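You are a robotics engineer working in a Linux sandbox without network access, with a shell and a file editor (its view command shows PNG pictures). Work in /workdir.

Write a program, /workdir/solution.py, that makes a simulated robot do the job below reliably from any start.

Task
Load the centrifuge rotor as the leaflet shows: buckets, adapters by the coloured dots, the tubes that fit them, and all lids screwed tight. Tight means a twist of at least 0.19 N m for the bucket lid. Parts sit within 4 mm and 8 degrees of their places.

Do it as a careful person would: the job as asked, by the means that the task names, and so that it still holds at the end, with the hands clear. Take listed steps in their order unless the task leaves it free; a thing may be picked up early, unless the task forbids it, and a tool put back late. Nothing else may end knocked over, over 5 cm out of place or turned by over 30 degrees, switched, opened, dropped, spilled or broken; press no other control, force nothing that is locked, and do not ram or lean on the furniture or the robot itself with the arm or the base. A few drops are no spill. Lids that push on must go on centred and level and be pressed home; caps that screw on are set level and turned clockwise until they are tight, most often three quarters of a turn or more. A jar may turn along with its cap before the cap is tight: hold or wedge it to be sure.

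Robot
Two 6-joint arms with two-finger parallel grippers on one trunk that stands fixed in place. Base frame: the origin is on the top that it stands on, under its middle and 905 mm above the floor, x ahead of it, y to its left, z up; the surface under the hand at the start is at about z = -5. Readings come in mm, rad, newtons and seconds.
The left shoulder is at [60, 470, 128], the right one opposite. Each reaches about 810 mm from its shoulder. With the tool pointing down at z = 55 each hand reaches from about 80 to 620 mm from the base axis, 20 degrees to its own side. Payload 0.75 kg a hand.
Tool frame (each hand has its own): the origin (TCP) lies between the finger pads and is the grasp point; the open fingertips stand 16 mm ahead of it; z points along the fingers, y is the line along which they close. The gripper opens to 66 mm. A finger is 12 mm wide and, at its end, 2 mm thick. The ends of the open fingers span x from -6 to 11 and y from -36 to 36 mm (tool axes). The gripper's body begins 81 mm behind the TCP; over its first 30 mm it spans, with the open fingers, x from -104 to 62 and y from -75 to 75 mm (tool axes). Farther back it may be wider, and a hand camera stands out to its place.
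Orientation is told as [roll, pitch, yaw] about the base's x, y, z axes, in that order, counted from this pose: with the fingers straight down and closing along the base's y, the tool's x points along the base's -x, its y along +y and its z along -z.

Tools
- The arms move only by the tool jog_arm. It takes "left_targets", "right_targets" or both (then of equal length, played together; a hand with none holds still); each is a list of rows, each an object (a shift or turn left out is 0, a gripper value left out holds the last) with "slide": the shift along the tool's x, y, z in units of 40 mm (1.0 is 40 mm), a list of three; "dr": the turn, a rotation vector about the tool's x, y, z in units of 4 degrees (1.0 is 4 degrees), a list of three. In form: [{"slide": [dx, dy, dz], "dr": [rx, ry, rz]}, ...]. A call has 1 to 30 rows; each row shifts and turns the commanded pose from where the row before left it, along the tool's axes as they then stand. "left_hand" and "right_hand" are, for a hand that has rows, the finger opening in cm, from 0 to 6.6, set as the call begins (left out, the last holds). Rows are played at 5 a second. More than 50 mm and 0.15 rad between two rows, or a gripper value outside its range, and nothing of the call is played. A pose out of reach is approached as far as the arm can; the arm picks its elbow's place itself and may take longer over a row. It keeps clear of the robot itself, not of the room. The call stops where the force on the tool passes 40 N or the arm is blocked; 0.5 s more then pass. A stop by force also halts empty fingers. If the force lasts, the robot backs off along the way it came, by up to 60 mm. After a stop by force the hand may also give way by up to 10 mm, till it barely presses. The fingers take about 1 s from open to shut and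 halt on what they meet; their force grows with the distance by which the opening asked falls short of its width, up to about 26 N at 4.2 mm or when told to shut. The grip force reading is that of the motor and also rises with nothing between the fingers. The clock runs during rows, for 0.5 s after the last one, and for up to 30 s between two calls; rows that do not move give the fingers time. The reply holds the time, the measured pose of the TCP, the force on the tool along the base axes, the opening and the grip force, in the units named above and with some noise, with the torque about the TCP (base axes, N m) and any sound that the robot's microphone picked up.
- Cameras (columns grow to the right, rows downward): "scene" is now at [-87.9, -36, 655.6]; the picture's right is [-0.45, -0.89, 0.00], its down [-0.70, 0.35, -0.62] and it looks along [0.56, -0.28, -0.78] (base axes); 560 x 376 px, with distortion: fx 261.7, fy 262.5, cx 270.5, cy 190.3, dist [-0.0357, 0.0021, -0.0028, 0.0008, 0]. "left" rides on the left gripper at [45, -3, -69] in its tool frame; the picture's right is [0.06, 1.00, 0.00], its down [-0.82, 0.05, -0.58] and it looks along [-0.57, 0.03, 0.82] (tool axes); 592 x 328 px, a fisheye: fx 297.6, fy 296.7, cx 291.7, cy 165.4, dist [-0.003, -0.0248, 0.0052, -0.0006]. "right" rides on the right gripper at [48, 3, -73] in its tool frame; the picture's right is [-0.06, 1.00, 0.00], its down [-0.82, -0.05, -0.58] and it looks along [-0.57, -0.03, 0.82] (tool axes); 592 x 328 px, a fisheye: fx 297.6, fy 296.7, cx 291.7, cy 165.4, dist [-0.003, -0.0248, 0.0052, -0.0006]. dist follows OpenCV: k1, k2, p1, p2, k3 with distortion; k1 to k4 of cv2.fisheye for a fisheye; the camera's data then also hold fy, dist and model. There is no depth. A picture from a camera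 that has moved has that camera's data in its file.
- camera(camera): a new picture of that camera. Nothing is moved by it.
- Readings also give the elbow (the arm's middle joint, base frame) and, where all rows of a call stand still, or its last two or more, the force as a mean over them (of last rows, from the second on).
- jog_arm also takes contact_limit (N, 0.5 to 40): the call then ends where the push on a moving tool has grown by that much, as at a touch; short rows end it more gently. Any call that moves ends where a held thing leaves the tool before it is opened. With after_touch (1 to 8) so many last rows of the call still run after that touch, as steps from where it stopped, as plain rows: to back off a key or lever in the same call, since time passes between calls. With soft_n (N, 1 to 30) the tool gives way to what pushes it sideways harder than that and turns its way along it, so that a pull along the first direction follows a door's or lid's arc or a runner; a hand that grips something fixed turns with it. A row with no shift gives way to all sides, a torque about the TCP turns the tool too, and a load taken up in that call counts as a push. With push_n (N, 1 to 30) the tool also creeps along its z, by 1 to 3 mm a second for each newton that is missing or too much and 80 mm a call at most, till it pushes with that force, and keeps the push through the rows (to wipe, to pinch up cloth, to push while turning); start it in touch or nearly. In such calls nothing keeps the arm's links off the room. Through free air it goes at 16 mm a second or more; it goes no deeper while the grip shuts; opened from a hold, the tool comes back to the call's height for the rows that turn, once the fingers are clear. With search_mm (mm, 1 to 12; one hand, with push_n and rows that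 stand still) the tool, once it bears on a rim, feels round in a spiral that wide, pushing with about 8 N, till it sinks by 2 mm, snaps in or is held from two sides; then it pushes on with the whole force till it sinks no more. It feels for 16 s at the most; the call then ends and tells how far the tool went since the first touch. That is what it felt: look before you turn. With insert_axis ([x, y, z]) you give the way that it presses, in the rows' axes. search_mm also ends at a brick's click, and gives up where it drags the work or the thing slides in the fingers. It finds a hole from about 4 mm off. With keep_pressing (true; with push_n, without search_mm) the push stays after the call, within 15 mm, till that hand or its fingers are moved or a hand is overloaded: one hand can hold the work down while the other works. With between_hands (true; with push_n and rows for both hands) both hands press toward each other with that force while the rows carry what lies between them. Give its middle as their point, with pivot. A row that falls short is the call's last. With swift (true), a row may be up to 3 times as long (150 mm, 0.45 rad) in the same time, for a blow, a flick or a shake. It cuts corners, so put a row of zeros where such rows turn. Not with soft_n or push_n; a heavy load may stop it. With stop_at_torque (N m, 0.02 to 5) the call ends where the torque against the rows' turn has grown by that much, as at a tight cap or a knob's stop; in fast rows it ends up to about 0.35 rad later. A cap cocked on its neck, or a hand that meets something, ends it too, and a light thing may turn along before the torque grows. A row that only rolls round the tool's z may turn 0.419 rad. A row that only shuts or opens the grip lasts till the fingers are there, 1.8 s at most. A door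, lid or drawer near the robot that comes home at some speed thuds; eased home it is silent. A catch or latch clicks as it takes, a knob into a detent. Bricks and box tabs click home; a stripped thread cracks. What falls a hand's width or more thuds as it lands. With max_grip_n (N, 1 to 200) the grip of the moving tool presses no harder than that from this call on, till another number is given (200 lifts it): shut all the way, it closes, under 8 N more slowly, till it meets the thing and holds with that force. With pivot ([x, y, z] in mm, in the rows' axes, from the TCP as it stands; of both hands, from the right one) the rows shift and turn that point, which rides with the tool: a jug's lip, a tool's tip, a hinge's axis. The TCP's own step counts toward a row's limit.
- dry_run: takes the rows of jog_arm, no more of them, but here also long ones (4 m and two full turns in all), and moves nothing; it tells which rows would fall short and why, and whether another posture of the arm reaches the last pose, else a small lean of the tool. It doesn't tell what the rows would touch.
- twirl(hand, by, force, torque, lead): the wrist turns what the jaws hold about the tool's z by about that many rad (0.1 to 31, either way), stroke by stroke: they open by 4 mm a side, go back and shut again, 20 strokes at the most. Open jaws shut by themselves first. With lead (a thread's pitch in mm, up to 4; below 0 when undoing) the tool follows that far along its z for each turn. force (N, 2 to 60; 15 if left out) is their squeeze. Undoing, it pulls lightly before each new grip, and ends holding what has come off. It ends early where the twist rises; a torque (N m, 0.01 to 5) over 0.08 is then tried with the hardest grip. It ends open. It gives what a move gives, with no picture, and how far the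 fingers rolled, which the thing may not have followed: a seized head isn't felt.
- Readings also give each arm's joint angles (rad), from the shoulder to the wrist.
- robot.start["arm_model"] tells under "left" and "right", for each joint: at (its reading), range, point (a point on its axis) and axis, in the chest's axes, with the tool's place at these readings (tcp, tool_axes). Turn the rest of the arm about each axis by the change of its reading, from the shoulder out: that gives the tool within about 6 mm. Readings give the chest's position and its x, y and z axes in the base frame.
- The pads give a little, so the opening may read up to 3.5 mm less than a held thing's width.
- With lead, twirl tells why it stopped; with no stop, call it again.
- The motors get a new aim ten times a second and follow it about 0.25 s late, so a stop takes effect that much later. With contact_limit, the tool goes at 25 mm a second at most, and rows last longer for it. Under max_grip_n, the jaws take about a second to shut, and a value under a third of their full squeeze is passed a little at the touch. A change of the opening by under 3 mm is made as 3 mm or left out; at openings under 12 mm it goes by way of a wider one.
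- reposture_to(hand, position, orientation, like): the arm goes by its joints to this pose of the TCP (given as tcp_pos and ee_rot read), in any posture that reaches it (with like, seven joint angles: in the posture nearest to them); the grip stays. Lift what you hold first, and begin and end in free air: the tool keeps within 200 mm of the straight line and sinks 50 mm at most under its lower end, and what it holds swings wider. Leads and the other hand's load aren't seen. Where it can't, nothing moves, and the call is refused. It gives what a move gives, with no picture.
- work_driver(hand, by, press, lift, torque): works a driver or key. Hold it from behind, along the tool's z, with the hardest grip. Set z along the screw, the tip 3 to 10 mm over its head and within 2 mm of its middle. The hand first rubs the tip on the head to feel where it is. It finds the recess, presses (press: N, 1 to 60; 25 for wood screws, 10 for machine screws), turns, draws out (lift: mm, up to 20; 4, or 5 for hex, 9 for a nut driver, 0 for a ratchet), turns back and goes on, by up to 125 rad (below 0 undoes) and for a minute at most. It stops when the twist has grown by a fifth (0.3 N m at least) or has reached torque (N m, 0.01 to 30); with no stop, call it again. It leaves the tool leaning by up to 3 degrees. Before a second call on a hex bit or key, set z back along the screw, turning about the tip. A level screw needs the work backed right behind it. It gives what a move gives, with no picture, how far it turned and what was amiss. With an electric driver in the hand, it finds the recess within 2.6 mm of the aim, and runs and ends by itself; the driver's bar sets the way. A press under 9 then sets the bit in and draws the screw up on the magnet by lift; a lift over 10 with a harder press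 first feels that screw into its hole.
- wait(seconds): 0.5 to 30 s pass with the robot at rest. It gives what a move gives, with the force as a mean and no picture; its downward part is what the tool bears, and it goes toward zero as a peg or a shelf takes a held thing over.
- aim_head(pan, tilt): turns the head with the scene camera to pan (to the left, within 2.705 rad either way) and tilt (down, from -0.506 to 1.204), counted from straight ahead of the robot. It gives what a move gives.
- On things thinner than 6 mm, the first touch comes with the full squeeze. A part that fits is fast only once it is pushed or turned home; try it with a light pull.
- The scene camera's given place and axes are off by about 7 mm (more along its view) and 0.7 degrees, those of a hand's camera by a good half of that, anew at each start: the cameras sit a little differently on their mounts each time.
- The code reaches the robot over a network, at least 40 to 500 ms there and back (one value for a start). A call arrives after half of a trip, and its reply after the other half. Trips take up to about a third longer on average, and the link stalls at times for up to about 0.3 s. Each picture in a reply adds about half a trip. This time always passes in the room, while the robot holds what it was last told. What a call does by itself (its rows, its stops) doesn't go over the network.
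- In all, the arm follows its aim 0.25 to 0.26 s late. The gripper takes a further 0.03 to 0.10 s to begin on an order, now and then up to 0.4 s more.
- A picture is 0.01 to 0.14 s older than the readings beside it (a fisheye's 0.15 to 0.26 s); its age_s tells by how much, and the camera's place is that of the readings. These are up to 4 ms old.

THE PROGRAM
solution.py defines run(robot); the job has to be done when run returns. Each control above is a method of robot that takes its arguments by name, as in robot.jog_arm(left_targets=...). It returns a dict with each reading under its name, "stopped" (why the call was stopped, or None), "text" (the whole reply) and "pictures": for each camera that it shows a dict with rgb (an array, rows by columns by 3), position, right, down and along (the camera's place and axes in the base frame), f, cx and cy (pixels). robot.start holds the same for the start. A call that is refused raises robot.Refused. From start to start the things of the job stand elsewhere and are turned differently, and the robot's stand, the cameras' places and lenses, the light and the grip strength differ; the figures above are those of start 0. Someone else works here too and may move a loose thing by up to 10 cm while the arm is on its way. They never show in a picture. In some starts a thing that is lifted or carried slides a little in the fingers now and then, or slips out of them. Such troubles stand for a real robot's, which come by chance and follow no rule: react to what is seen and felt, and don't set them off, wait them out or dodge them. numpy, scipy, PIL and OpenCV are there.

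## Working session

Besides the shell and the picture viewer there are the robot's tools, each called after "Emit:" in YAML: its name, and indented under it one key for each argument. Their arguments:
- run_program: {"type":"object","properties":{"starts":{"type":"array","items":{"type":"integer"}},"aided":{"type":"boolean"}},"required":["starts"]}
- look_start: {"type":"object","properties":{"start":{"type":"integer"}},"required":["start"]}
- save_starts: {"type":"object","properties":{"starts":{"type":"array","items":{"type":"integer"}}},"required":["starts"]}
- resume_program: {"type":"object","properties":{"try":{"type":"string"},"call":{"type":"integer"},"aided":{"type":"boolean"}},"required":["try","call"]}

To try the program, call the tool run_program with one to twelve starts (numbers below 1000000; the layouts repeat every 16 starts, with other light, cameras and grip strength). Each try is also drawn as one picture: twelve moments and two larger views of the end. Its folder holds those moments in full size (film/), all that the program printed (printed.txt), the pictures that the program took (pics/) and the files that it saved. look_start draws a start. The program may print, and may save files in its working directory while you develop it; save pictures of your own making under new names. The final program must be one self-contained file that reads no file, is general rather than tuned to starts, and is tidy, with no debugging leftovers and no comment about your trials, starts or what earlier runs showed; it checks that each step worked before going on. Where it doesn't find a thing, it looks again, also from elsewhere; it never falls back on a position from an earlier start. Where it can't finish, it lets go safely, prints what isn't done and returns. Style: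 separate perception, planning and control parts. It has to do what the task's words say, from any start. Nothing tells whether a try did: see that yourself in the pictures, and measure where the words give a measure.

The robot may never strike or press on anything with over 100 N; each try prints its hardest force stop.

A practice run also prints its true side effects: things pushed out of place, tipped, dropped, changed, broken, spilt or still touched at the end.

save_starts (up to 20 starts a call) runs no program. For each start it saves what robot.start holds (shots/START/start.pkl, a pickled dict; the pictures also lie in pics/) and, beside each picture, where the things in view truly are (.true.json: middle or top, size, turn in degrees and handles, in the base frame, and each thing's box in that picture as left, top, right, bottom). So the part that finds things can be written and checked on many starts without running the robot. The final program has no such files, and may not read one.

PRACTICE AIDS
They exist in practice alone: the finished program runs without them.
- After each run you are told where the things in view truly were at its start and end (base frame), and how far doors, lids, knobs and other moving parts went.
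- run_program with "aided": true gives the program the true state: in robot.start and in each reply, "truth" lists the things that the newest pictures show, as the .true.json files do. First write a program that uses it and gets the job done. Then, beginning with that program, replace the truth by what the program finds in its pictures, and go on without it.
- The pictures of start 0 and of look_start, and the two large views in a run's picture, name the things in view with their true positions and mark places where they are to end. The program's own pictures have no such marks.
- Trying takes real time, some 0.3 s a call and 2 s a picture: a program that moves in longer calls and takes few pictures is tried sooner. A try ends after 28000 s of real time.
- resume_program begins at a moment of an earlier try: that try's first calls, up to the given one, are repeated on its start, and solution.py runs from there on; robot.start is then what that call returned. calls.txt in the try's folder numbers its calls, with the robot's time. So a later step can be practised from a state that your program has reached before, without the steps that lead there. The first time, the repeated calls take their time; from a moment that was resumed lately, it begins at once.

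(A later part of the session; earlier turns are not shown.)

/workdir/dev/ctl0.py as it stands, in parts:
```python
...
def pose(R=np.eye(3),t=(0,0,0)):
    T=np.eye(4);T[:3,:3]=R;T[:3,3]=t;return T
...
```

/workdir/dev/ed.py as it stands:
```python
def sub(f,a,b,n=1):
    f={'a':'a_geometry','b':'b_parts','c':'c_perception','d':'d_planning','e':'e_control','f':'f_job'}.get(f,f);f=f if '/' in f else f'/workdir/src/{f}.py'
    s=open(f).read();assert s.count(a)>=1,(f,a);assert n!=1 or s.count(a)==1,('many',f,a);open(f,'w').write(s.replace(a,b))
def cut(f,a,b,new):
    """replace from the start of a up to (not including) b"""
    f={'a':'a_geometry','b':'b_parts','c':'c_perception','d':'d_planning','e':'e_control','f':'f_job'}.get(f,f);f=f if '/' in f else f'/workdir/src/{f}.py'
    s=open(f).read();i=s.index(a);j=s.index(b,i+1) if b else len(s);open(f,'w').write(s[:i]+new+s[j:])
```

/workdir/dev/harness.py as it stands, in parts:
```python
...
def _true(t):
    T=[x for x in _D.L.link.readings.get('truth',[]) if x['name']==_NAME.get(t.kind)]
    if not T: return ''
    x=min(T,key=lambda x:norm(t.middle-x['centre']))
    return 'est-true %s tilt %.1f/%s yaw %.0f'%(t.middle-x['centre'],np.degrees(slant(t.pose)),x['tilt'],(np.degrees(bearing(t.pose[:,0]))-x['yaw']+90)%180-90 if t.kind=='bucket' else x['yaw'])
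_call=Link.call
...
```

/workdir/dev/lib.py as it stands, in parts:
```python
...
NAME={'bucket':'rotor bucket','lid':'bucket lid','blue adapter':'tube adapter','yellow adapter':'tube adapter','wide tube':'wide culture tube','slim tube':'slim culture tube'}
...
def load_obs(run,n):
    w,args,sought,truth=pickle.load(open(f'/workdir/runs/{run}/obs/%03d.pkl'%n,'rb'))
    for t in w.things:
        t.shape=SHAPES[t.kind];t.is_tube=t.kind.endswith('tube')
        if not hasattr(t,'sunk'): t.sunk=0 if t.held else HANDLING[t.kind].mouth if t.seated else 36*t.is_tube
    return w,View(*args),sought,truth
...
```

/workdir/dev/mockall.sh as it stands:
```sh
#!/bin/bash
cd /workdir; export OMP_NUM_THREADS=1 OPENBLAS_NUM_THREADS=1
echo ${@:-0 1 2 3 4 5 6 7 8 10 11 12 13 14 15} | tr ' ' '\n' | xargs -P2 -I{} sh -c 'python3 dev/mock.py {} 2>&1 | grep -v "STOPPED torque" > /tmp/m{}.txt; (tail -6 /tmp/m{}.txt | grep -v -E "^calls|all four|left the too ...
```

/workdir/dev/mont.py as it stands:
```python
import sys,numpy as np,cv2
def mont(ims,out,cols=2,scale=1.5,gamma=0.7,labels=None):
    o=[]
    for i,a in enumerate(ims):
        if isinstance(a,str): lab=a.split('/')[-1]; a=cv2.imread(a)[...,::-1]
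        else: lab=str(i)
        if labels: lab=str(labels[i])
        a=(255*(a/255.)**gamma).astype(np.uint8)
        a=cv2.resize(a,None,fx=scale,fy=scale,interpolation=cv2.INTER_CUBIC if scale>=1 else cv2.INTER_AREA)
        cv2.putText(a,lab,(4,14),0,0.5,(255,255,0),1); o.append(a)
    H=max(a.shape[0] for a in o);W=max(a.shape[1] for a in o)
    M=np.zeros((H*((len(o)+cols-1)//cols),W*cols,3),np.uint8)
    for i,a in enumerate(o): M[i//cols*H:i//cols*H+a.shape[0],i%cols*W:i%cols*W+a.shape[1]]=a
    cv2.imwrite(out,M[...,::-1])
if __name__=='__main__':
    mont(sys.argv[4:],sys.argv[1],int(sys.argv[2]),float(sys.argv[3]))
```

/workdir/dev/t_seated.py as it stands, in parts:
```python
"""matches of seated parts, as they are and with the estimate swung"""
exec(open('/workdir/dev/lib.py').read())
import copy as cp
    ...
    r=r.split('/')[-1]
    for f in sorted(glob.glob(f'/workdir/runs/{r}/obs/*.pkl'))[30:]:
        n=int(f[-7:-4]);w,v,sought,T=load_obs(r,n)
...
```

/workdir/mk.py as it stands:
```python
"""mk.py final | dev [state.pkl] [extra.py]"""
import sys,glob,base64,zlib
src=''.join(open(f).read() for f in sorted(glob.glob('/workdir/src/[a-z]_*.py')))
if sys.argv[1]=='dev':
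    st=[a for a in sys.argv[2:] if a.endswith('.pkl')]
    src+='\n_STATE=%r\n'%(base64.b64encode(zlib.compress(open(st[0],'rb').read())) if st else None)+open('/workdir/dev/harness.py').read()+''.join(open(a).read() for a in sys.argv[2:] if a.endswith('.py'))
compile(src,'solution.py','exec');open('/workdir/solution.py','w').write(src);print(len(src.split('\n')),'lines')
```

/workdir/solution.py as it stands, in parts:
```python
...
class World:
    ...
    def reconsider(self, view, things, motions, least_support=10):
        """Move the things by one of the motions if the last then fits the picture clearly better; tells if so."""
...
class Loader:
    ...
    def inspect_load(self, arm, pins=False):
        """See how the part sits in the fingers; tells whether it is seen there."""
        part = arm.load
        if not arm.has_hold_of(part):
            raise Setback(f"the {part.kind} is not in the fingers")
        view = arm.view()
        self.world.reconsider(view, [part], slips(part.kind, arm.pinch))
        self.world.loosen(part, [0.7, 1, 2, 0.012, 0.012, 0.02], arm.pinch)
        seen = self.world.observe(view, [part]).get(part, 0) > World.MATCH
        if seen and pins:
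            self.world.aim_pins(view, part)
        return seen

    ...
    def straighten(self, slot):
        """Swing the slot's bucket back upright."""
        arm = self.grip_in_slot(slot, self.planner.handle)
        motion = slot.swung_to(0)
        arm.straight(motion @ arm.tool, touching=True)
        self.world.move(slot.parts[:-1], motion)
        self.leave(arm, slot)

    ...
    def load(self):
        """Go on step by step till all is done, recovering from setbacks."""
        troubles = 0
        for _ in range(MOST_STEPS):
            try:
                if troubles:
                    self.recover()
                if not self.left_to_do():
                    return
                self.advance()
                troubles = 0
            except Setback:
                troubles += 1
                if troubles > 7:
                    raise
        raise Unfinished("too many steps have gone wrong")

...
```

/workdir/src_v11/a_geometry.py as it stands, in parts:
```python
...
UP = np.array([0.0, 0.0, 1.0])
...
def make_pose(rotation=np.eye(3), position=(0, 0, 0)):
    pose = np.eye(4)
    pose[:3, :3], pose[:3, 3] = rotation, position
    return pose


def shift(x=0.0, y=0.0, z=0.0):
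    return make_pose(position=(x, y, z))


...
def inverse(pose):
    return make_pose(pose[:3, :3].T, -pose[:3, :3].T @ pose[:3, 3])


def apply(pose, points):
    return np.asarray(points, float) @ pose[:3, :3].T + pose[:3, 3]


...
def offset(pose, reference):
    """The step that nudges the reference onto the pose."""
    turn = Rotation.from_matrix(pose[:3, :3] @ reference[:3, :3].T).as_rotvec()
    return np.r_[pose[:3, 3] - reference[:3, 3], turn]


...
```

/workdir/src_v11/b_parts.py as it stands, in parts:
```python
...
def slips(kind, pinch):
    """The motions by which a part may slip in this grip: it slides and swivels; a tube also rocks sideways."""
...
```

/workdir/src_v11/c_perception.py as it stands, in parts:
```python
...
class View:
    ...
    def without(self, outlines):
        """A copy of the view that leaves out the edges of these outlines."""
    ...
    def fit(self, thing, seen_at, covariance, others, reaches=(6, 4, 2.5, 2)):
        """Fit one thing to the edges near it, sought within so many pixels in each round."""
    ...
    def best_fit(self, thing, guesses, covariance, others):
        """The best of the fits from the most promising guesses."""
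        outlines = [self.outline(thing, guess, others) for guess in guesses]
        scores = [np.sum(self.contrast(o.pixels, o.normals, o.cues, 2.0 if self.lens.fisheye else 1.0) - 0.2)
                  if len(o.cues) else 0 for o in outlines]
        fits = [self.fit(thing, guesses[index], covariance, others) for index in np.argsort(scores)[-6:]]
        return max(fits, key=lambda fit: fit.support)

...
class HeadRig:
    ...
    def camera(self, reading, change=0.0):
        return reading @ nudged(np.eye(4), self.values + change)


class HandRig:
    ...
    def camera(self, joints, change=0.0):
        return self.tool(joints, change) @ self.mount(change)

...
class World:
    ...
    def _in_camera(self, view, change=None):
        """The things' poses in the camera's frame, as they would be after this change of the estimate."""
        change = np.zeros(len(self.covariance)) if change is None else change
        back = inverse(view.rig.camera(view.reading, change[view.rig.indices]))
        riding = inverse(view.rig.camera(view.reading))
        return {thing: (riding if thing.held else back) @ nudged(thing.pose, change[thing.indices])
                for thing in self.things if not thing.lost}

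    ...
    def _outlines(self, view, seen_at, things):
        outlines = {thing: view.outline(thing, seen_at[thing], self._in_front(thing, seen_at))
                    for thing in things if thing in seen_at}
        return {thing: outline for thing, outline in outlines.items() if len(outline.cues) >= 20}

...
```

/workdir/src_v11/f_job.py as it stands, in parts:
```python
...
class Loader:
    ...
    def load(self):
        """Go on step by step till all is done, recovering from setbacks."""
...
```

```bash
cd /workdir && cat > dev/t_slid.py <<'E'
"""held parts: supports of the best slip hypothesis and of the present pose"""
exec(open('/workdir/dev/lib.py').read())
import re
out=[]
for r in sys.argv[2:]:
    r=r.split('/')[-1]
    for f in sorted(glob.glob(f'/workdir/runs/{r}/obs/*.pkl'))[25:]:
        n=int(f[-7:-4]);w,args,sought,T=pickle.load(open(f,'rb'))
        if not(sought and sought[0].held): continue
        w,v,sought,T=load_obs(r,n);t=sought[0]
        seen=w._in_camera(v);freedom=np.diag(np.repeat([2,.02],3)**2)
        if t.is_tube: v=v.without(w._outlines(v,seen,[x for x in seen if x is not t]).values())
        cur=v.fit(t,seen[t],freedom,[])
        if cur.support>0: out.append(None);continue
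        tool=v.rig.tool(v.reading);cam=v.rig.camera(v.reading)
        h=apply(inverse(t.pose)@tool,(2,0,5))[2];pinch=make_pose(tool[:3,:3],apply(t.pose,UP*min(h,t.shape.height-5)))
        best=v.best_fit(t,[inverse(cam)@m@t.pose for m in slips(t.kind,pinch)],freedom,[])
        d=offset(cam@best.seen_at@shift(z=t.shape.height/2),t.pose@shift(z=t.shape.height/2))
        e=min((t.middle-x['centre'] for x in T or [] if x['name']==NAME[t.kind]),key=norm,default=np.zeros(3))
        out.append(1)
        if best.support>cur.support+10: print(r,n,t.kind,'cur %.2f/%d best %.2f/%d sup %.0f'%(cur.match,cur.count,best.match,best.count,best.support),'d',d[:3].round(),np.degrees(d[3:]).round(),'est-true',e.round(),flush=True)
print(len(out),'views,',sum(o is not None for o in out),'weak')
E
export OMP_NUM_THREADS=1 OPENBLAS_NUM_THREADS=1
(timeout 560 python3 dev/t_slid.py x runs/036_* runs/035_* runs/031_* > /tmp/a.txt & timeout 560 python3 dev/t_slid.py x runs/024_* runs/032_* > /tmp/b.txt; wait); cat /tmp/a.txt /tmp/b.txt | cut -c1-170 | tail -50
```

```text
036_start1 110 blue adapter cur 0.04/74 best 0.39/68 sup -4 d [ 1.  1. -7.] [7. 4. 4.] est-true [ 1.  0. 19.]
036_start1 111 blue adapter cur 0.08/72 best 0.47/70 sup 1 d [ 1.  1. -6.] [2. 1. 1.] est-true [ 2.  0. 14.]
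036_start1 123 blue adapter cur 0.04/93 best 0.16/73 sup -21 d [-14.   9.   2.] [19. 34. -0.] est-true [-10.   9.   5.]
036_start1 173 lid cur 0.32/77 best 0.56/85 sup 9 d [ -0.   1. -15.] [-3. -2. -0.] est-true [ 3.  1. 19.]
036_start1 185 lid cur 0.27/78 best 0.48/85 sup 3 d [  0.  -0. -14.] [ 2.  1. -0.] est-true [ 3.  2. 20.]
036_start1 202 lid cur 0.25/77 best 0.51/85 sup 5 d [  0.   0. -14.] [1. 0. 0.] est-true [ 3.  2. 20.]
036_start1 219 lid cur 0.19/76 best 0.54/84 sup 8 d [  0.  -0. -14.] [ 2.  2. -0.] est-true [ 3.  2. 20.]
036_start1013 157 lid cur 0.31/78 best 0.54/87 sup 8 d [ -1.   1. -15.] [-2. -2. -0.] est-true [1. 6. 9.]
036_start1013 174 lid cur 0.19/75 best 0.40/90 sup -4 d [ -0.   1. -17.] [-7. -5. -0.] est-true [ 0.  7. 12.]
036_start1013 175 lid cur 0.38/77 best 0.54/84 sup 7 d [  1.  -0. -16.] [-1. -1. -0.] est-true [ 1.  6. 13.]
036_start1013 176 lid cur 0.32/75 best 0.53/84 sup 7 d [  1.  -0. -16.] [-1. -0. -0.] est-true [ 2.  5. 13.]
036_start14 130 lid cur 0.30/78 best 0.49/88 sup 3 d [  1.  -1. -14.] [-3. -1. -0.] est-true [ 6.  4. 12.]
036_start14 132 lid cur 0.37/80 best 0.56/84 sup 9 d [-0.  0. -7.] [ 3.  2. -0.] est-true [7. 2. 7.]
036_start14 177 lid cur 0.22/77 best 0.55/85 sup 8 d [  0.  -0. -14.] [1. 1. 0.] est-true [ 6.  4. 11.]
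036_start21 140 lid cur 0.16/82 best 0.53/78 sup 7 d [ -0.  -0. -14.] [ 1. -1.  0.] est-true [-3. -1. 16.]
036_start21 174 lid cur 0.24/77 best 0.51/86 sup 5 d [  0.  -0. -14.] [1. 1. 0.] est-true [-3. -0. 15.]
036_start21 175 lid cur 0.33/81 best 0.55/86 sup 9 d [-0.  1. -9.] [ 1.  1. -0.] est-true [-2. -2. 10.]
036_start26 158 lid cur 0.29/76 best 0.54/83 sup 7 d [ -1.  -0. -14.] [ 2. -4.  0.] est-true [ 1. -3. 15.]
036_start26 169 lid cur 0.34/80 best 0.49/85 sup 4 d [ -0.  -0. -14.] [ 1. -2.  0.] est-true [ 1. -3. 14.]
036_start26 179 lid cur 0.18/77 best 0.53/84 sup 7 d [  1.   0. -14.] [-0.  1.  0.] est-true [ 2. -3. 14.]
036_start4 129 lid cur 0.22/76 best 0.56/84 sup 9 d [  0.  -0. -14.] [ 3.  0. -0.] est-true [-3.  0. 16.]
036_start4 139 lid cur 0.14/78 best 0.49/85 sup 4 d [  0.  -1. -13.] [4. 2. 0.] est-true [-4. -0. 15.]
036_start4 140 lid cur 0.23/78 best 0.53/89 sup 7 d [ -0.   1. -15.] [-4. -2.  0.] est-true [-3.  1. 15.]
036_start4 156 lid cur 0.20/78 best 0.56/86 sup 9 d [  0.  -0. -14.] [ 2.  2. -0.] est-true [-4.  1. 16.]
036_start4 157 lid cur 0.36/81 best 0.57/86 sup 10 d [ -0.   0. -10.] [ 1.  1. -0.] est-true [-3. -0. 13.]
036_start4 158 lid cur 0.35/80 best 0.52/86 sup 6 d [ -0.   0. -10.] [1. 1. 0.] est-true [-3. -1. 13.]
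036_start4 159 lid cur 0.36/80 best 0.54/85 sup 8 d [ -0.   0. -10.] [2. 1. 0.] est-true [-2. -2. 12.]
036_start4 160 lid cur 0.33/79 best 0.54/84 sup 7 d [ -0.   0. -10.] [2. 1. 0.] est-true [-3. -1. 12.]
036_start4 171 lid cur 0.21/77 best 0.55/84 sup 8 d [  0.  -0. -14.] [ 1.  1. -0.] est-true [-4.  1. 15.]
031_start147 131 slim tube cur 0.27/61 best 0.49/52 sup 2 d [ 16. -10.   7.] [-14. -22.  -0.] est-true [0. 0. 0.]
031_start147 145 lid cur 0.27/85 best 0.52/88 sup 6 d [ 0. -0. -5.] [-3. -1.  0.] est-true [0. 0. 0.]
031_start213 190 lid cur 0.31/85 best 0.48/87 sup 2 d [ 2. -2. -5.] [-2. -3. -0.] est-true [0. 0. 0.]
1378 views, 42 weak
024_start67 62 bucket cur 0.30/83 best 0.42/94 sup -3 d [ 1. -4.  3.] [-8. -3. -2.] est-true [ 8. 12. -5.]
024_start67 63 bucket cur 0.28/83 best 0.44/96 sup -1 d [ 1. -6.  2.] [-14.  -4.   1.] est-true [ 9. 12. -4.]
024_start85 56 bucket cur 0.42/86 best 0.70/96 sup 24 d [-4. -0.  1.] [-0.  7.  0.] est-true [ 2.  1. -4.]
1170 views, 8 weak
```

```bash
cd /workdir && python3 - <<'E'
exec(open('dev/ed.py').read())
sub('f','''        self.world.reconsider(view, [part], slips(part.kind, arm.pinch))
''','''        self.world.reconsider(view, [part], slips(part.kind, arm.pinch), least_support=10 if part.is_tube else 0)
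''')
sub('f','''            except Setback:
                troubles += 1
                if troubles > 7:
                    raise
''','''            except Setback as setback:
                troubles += 1
                if troubles > 7:
                    raise
                print(f"Trying again, because {setback}.")
''')
sub('f','''        """Swing the slot's bucket back upright."""
''','''        """Swing the slot's bucket back upright."""
        print(f"Straightening the bucket of place {slot.quarter + 1}.")
''')
E
python3 mk.py dev && bash dev/mockall.sh 0 5 8 10 13_bul 14_lis 2>&1 | grep -v '^[lr]:' | cut -c1-200
rm -rf src_v12; cp -r src src_v12; python3 mk.py final; diff final_v10.py solution.py; awk 'length>120' solution.py | wc -l
```

```text
2313 lines
start 0 robot s 913 cpu 20 in rotor 16 turns [9.27, 9.27, 9.27, 9.27]
Straightening the bucket of place 1.
start 5 robot s 1120 cpu 41 in rotor 16 turns [9.26, 9.27, 9.27, 9.27]
Straightening the bucket of place 1.
start 8 robot s 1060 cpu 27 in rotor 16 turns [9.27, 9.26, 9.27, 9.27]
122 a bucket is not found
Not done, because a bucket is not found: place 1 lacks its bucket, blue adapter, wide tube, lid; place 2 lacks its bucket, yellow adapter, slim tube, lid; place 3 lacks its bucket, blue adapter, wide 
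start 13_bul robot s 254 cpu 4 in rotor 0 turns [0.0, 0.0, 0.0, 0.0]
Straightening the bucket of place 4.
start 10 robot s 966 cpu 13 in rotor 16 turns [9.27, 9.27, 9.27, 9.27]
start 14_lis robot s 1010 cpu 23 in rotor 16 turns [9.27, 9.27, 9.27, 9.27]
2217 lines
217a218
> TRAY_HALF, TRAY_THICKNESS = (160.0, 410.0), 4.0
705a707
>         self.doubted = False    # it is in the rotor, but may have been knocked since it was seen there
877,878c879,884
<             elif matches[thing] < (0.25 if view.lens.fisheye else 0.15) and not (thing.held or thing.seated):
<                 thing.misses += min(len(outline.cues) / 100, 1)
---
>                 thing.doubted &= not view.lens.fisheye
>             elif matches[thing] < (0.25 if view.lens.fisheye else 0.15) and not thing.held:
>                 if thing.seated:
>                     thing.doubted = True
>                 else:
>                     thing.misses += min(len(outline.cues) / 100, 1)
920,922c926,929
<             propped = view.wide_fit(part, fit.seen_at, np.diag(np.repeat([3.5, 0.13], 3) ** 2), others,
<                                     np.mean(part.shape.coloured))
<             if propped.match > 0.62:
---
>             half = np.mean(part.shape.coloured)
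>             propped = view.wide_fit(part, fit.seen_at, np.diag(np.repeat([3.5, 0.13], 3) ** 2), others, half)
>             raised = (apply(camera @ propped.seen_at, UP * half) - apply(pose, UP * half))[2]
>             if propped.match > 0.62 and raised > -TRAY_THICKNESS:
1011a1019
> SLIDE = 16.0            # how far a part may slide down in the fingers on its way
1015d1022
< TRAY_HALF, TRAY_THICKNESS = (160.0, 410.0), 4.0
1037a1045,1048
>     def doubted(self):
>         return bool(self.parts) and self.parts[-1].doubted
> 
>     @property
1666c1677
<         points = hand_points(arm.opening if arm.load else FULL_OPENING)
---
>         points, route = hand_points(arm.opening if arm.load else FULL_OPENING), None
1668,1669c1679,1683
<             points = np.vstack([points, apply(inverse(arm.tool) @ arm.load.pose, part_points(arm.load))])
<         route = self.planner.route(arm.side, arm.tool, goal, points, [arm.load])
---
>             carried, slid = (apply(inverse(arm.tool) @ shift(z=-slide) @ arm.load.pose, part_points(arm.load))
>                              for slide in (0, SLIDE))
>             points = np.vstack([points, carried])
>             route = self.planner.route(arm.side, arm.tool, goal, np.vstack([points, slid]), [arm.load])
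>         route = route or self.planner.route(arm.side, arm.tool, goal, points, [arm.load])
1787c1801
<         self.world.reconsider(view, [part], slips(part.kind, arm.pinch))
---
>         self.world.reconsider(view, [part], slips(part.kind, arm.pinch), least_support=10 if part.is_tube else 0)
1802a1817,1829
>     def check(self, slot):
>         """Look at a slot that may have been knocked, from several sides if need be."""
>         part = slot.parts[-1]
>         for swing in (0.0, 1.2, -1.2):
>             arm = self.look_at(apply(slot.frame, UP * 100), swing)
>             if arm and self.inspect_slot(arm, slot) > (World.MATCH if part.kind == "lid" else 0.5):
>                 break
>             if self.rotor.misses:
>                 raise Setback("the rotor is not seen where it was")
>         else:
>             part.lose()
>         part.doubted = False
> 
1921,1922c1948,1949
<                 if move.slot and self.rotor.misses:
<                     raise Setback("the rotor is not seen where it was")
---
>                 if move.slot and (self.rotor.misses or move.slot.doubted):
>                     raise Setback(f"the place for the {arm.load.kind} is not seen as it was")
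2050a2078
>         print(f"Straightening the bucket of place {slot.quarter + 1}.")
2083a2112
>         doubted = [slot for slot in self.slots if slot.doubted]
2089a2119,2120
>         elif doubted:
>             self.check(doubted[0])
2098c2129,2131
<         """After a setback, empty the hand safely and draw it clear."""
---
>         """After a setback, doubt what is in the rotor, empty the hand safely and draw it clear."""
>         for thing in self.loaded()[1:]:
>             thing.doubted = True
2136a2170,2171
>             elif slot.doubted or slot.parts[-1].lost:
>                 amiss.append(f"the lid of place {slot.quarter + 1} is not seen where it was left")
2150c2185
<             except Setback:
---
>             except Setback as setback:
2153a2189
>                 print(f"Trying again, because {setback}.")
0
```

```bash
cd /workdir && ls && wc -l solution.py && python3 -c "import ast;ast.parse(open('solution.py').read())" && cat dev/mockall.sh && diff -r src src_v12 && echo same; sed -n 1,60p solution.py
```

```text
dev
final_v10.py
mk.py
pics
runs
shots
solution.py
src
src_v1
src_v10
src_v11
src_v12
src_v2
src_v3
src_v4
src_v5
src_v6
src_v7
src_v8
src_v9
start0
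tmp
2216 solution.py
#!/bin/bash
cd /workdir; export OMP_NUM_THREADS=1 OPENBLAS_NUM_THREADS=1
echo ${@:-0 1 2 3 4 5 6 7 8 10 11 12 13 14 15} | tr ' ' '\n' | xargs -P2 -I{} sh -c 'python3 dev/mock.py {} 2>&1 | grep -v "STOPPED torque" > /tmp/m{}.txt; (tail -6 /tmp/m{}.txt | grep -v -E "^calls|all four|left the tool|arm stopped"; grep "> take" /tmp/mock{}/trace.txt | sed -E "s/.*take (.)[a-z]+ (..)[a-z ]+ tilt (-?[0-9]+) cost [0-9.]+ slot (.|\[.*([01])\])$/\1:\2\3>\4/; s/\[.*([01])\]/T\1/" | tr "\n" " "; echo) > /tmp/mm{}.txt; cat /tmp/mm{}.txt'
same
"""Load a swing-out centrifuge rotor: buckets, adapters, tubes, then the lids, screwed tight.

Perception fits the parts' outlines to the pictures and keeps one estimate of where the parts,
the arms and the cameras truly are. Planning chooses arms, grasps and routes from that estimate.
Control moves an arm along them. The job puts these together, checks each step and recovers.

Lengths are in mm and angles in rad; a pose is a 4x4 matrix. The world frame is the robot's
base frame with z = 0 on the tray. A part's own frame has its origin in the middle of its foot.
"""
from contextlib import suppress
from copy import copy
from dataclasses import dataclass, field
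from itertools import product

import cv2
import numpy as np
from scipy.linalg import block_diag
from scipy.spatial.transform import Rotation

# ======================================================================================
# Geometry
# ======================================================================================

UP = np.array([0.0, 0.0, 1.0])
DOWN = np.diag([-1.0, 1.0, -1.0])


def norm(vector):
    return np.linalg.norm(vector, axis=-1)


def unit(vector):
    vector = np.asarray(vector, float)
    return vector / (norm(vector)[..., None] + 1e-12)


def wrap(angle):
    return (angle + np.pi) % (2 * np.pi) - np.pi


def bearing(vector):
    """The direction of a vector as seen from above."""
    return np.arctan2(vector[1], vector[0])


def rot_x(angle):
    c, s = np.cos(angle), np.sin(angle)
    return np.array([[1, 0, 0], [0, c, -s], [0, s, c]])


def rot_y(angle):
    c, s = np.cos(angle), np.sin(angle)
    return np.array([[c, 0, s], [0, 1, 0], [-s, 0, c]])


def rot_z(angle):
    c, s = np.cos(angle), np.sin(angle)
    return np.array([[c, -s, 0], [s, c, 0], [0, 0, 1]])
```

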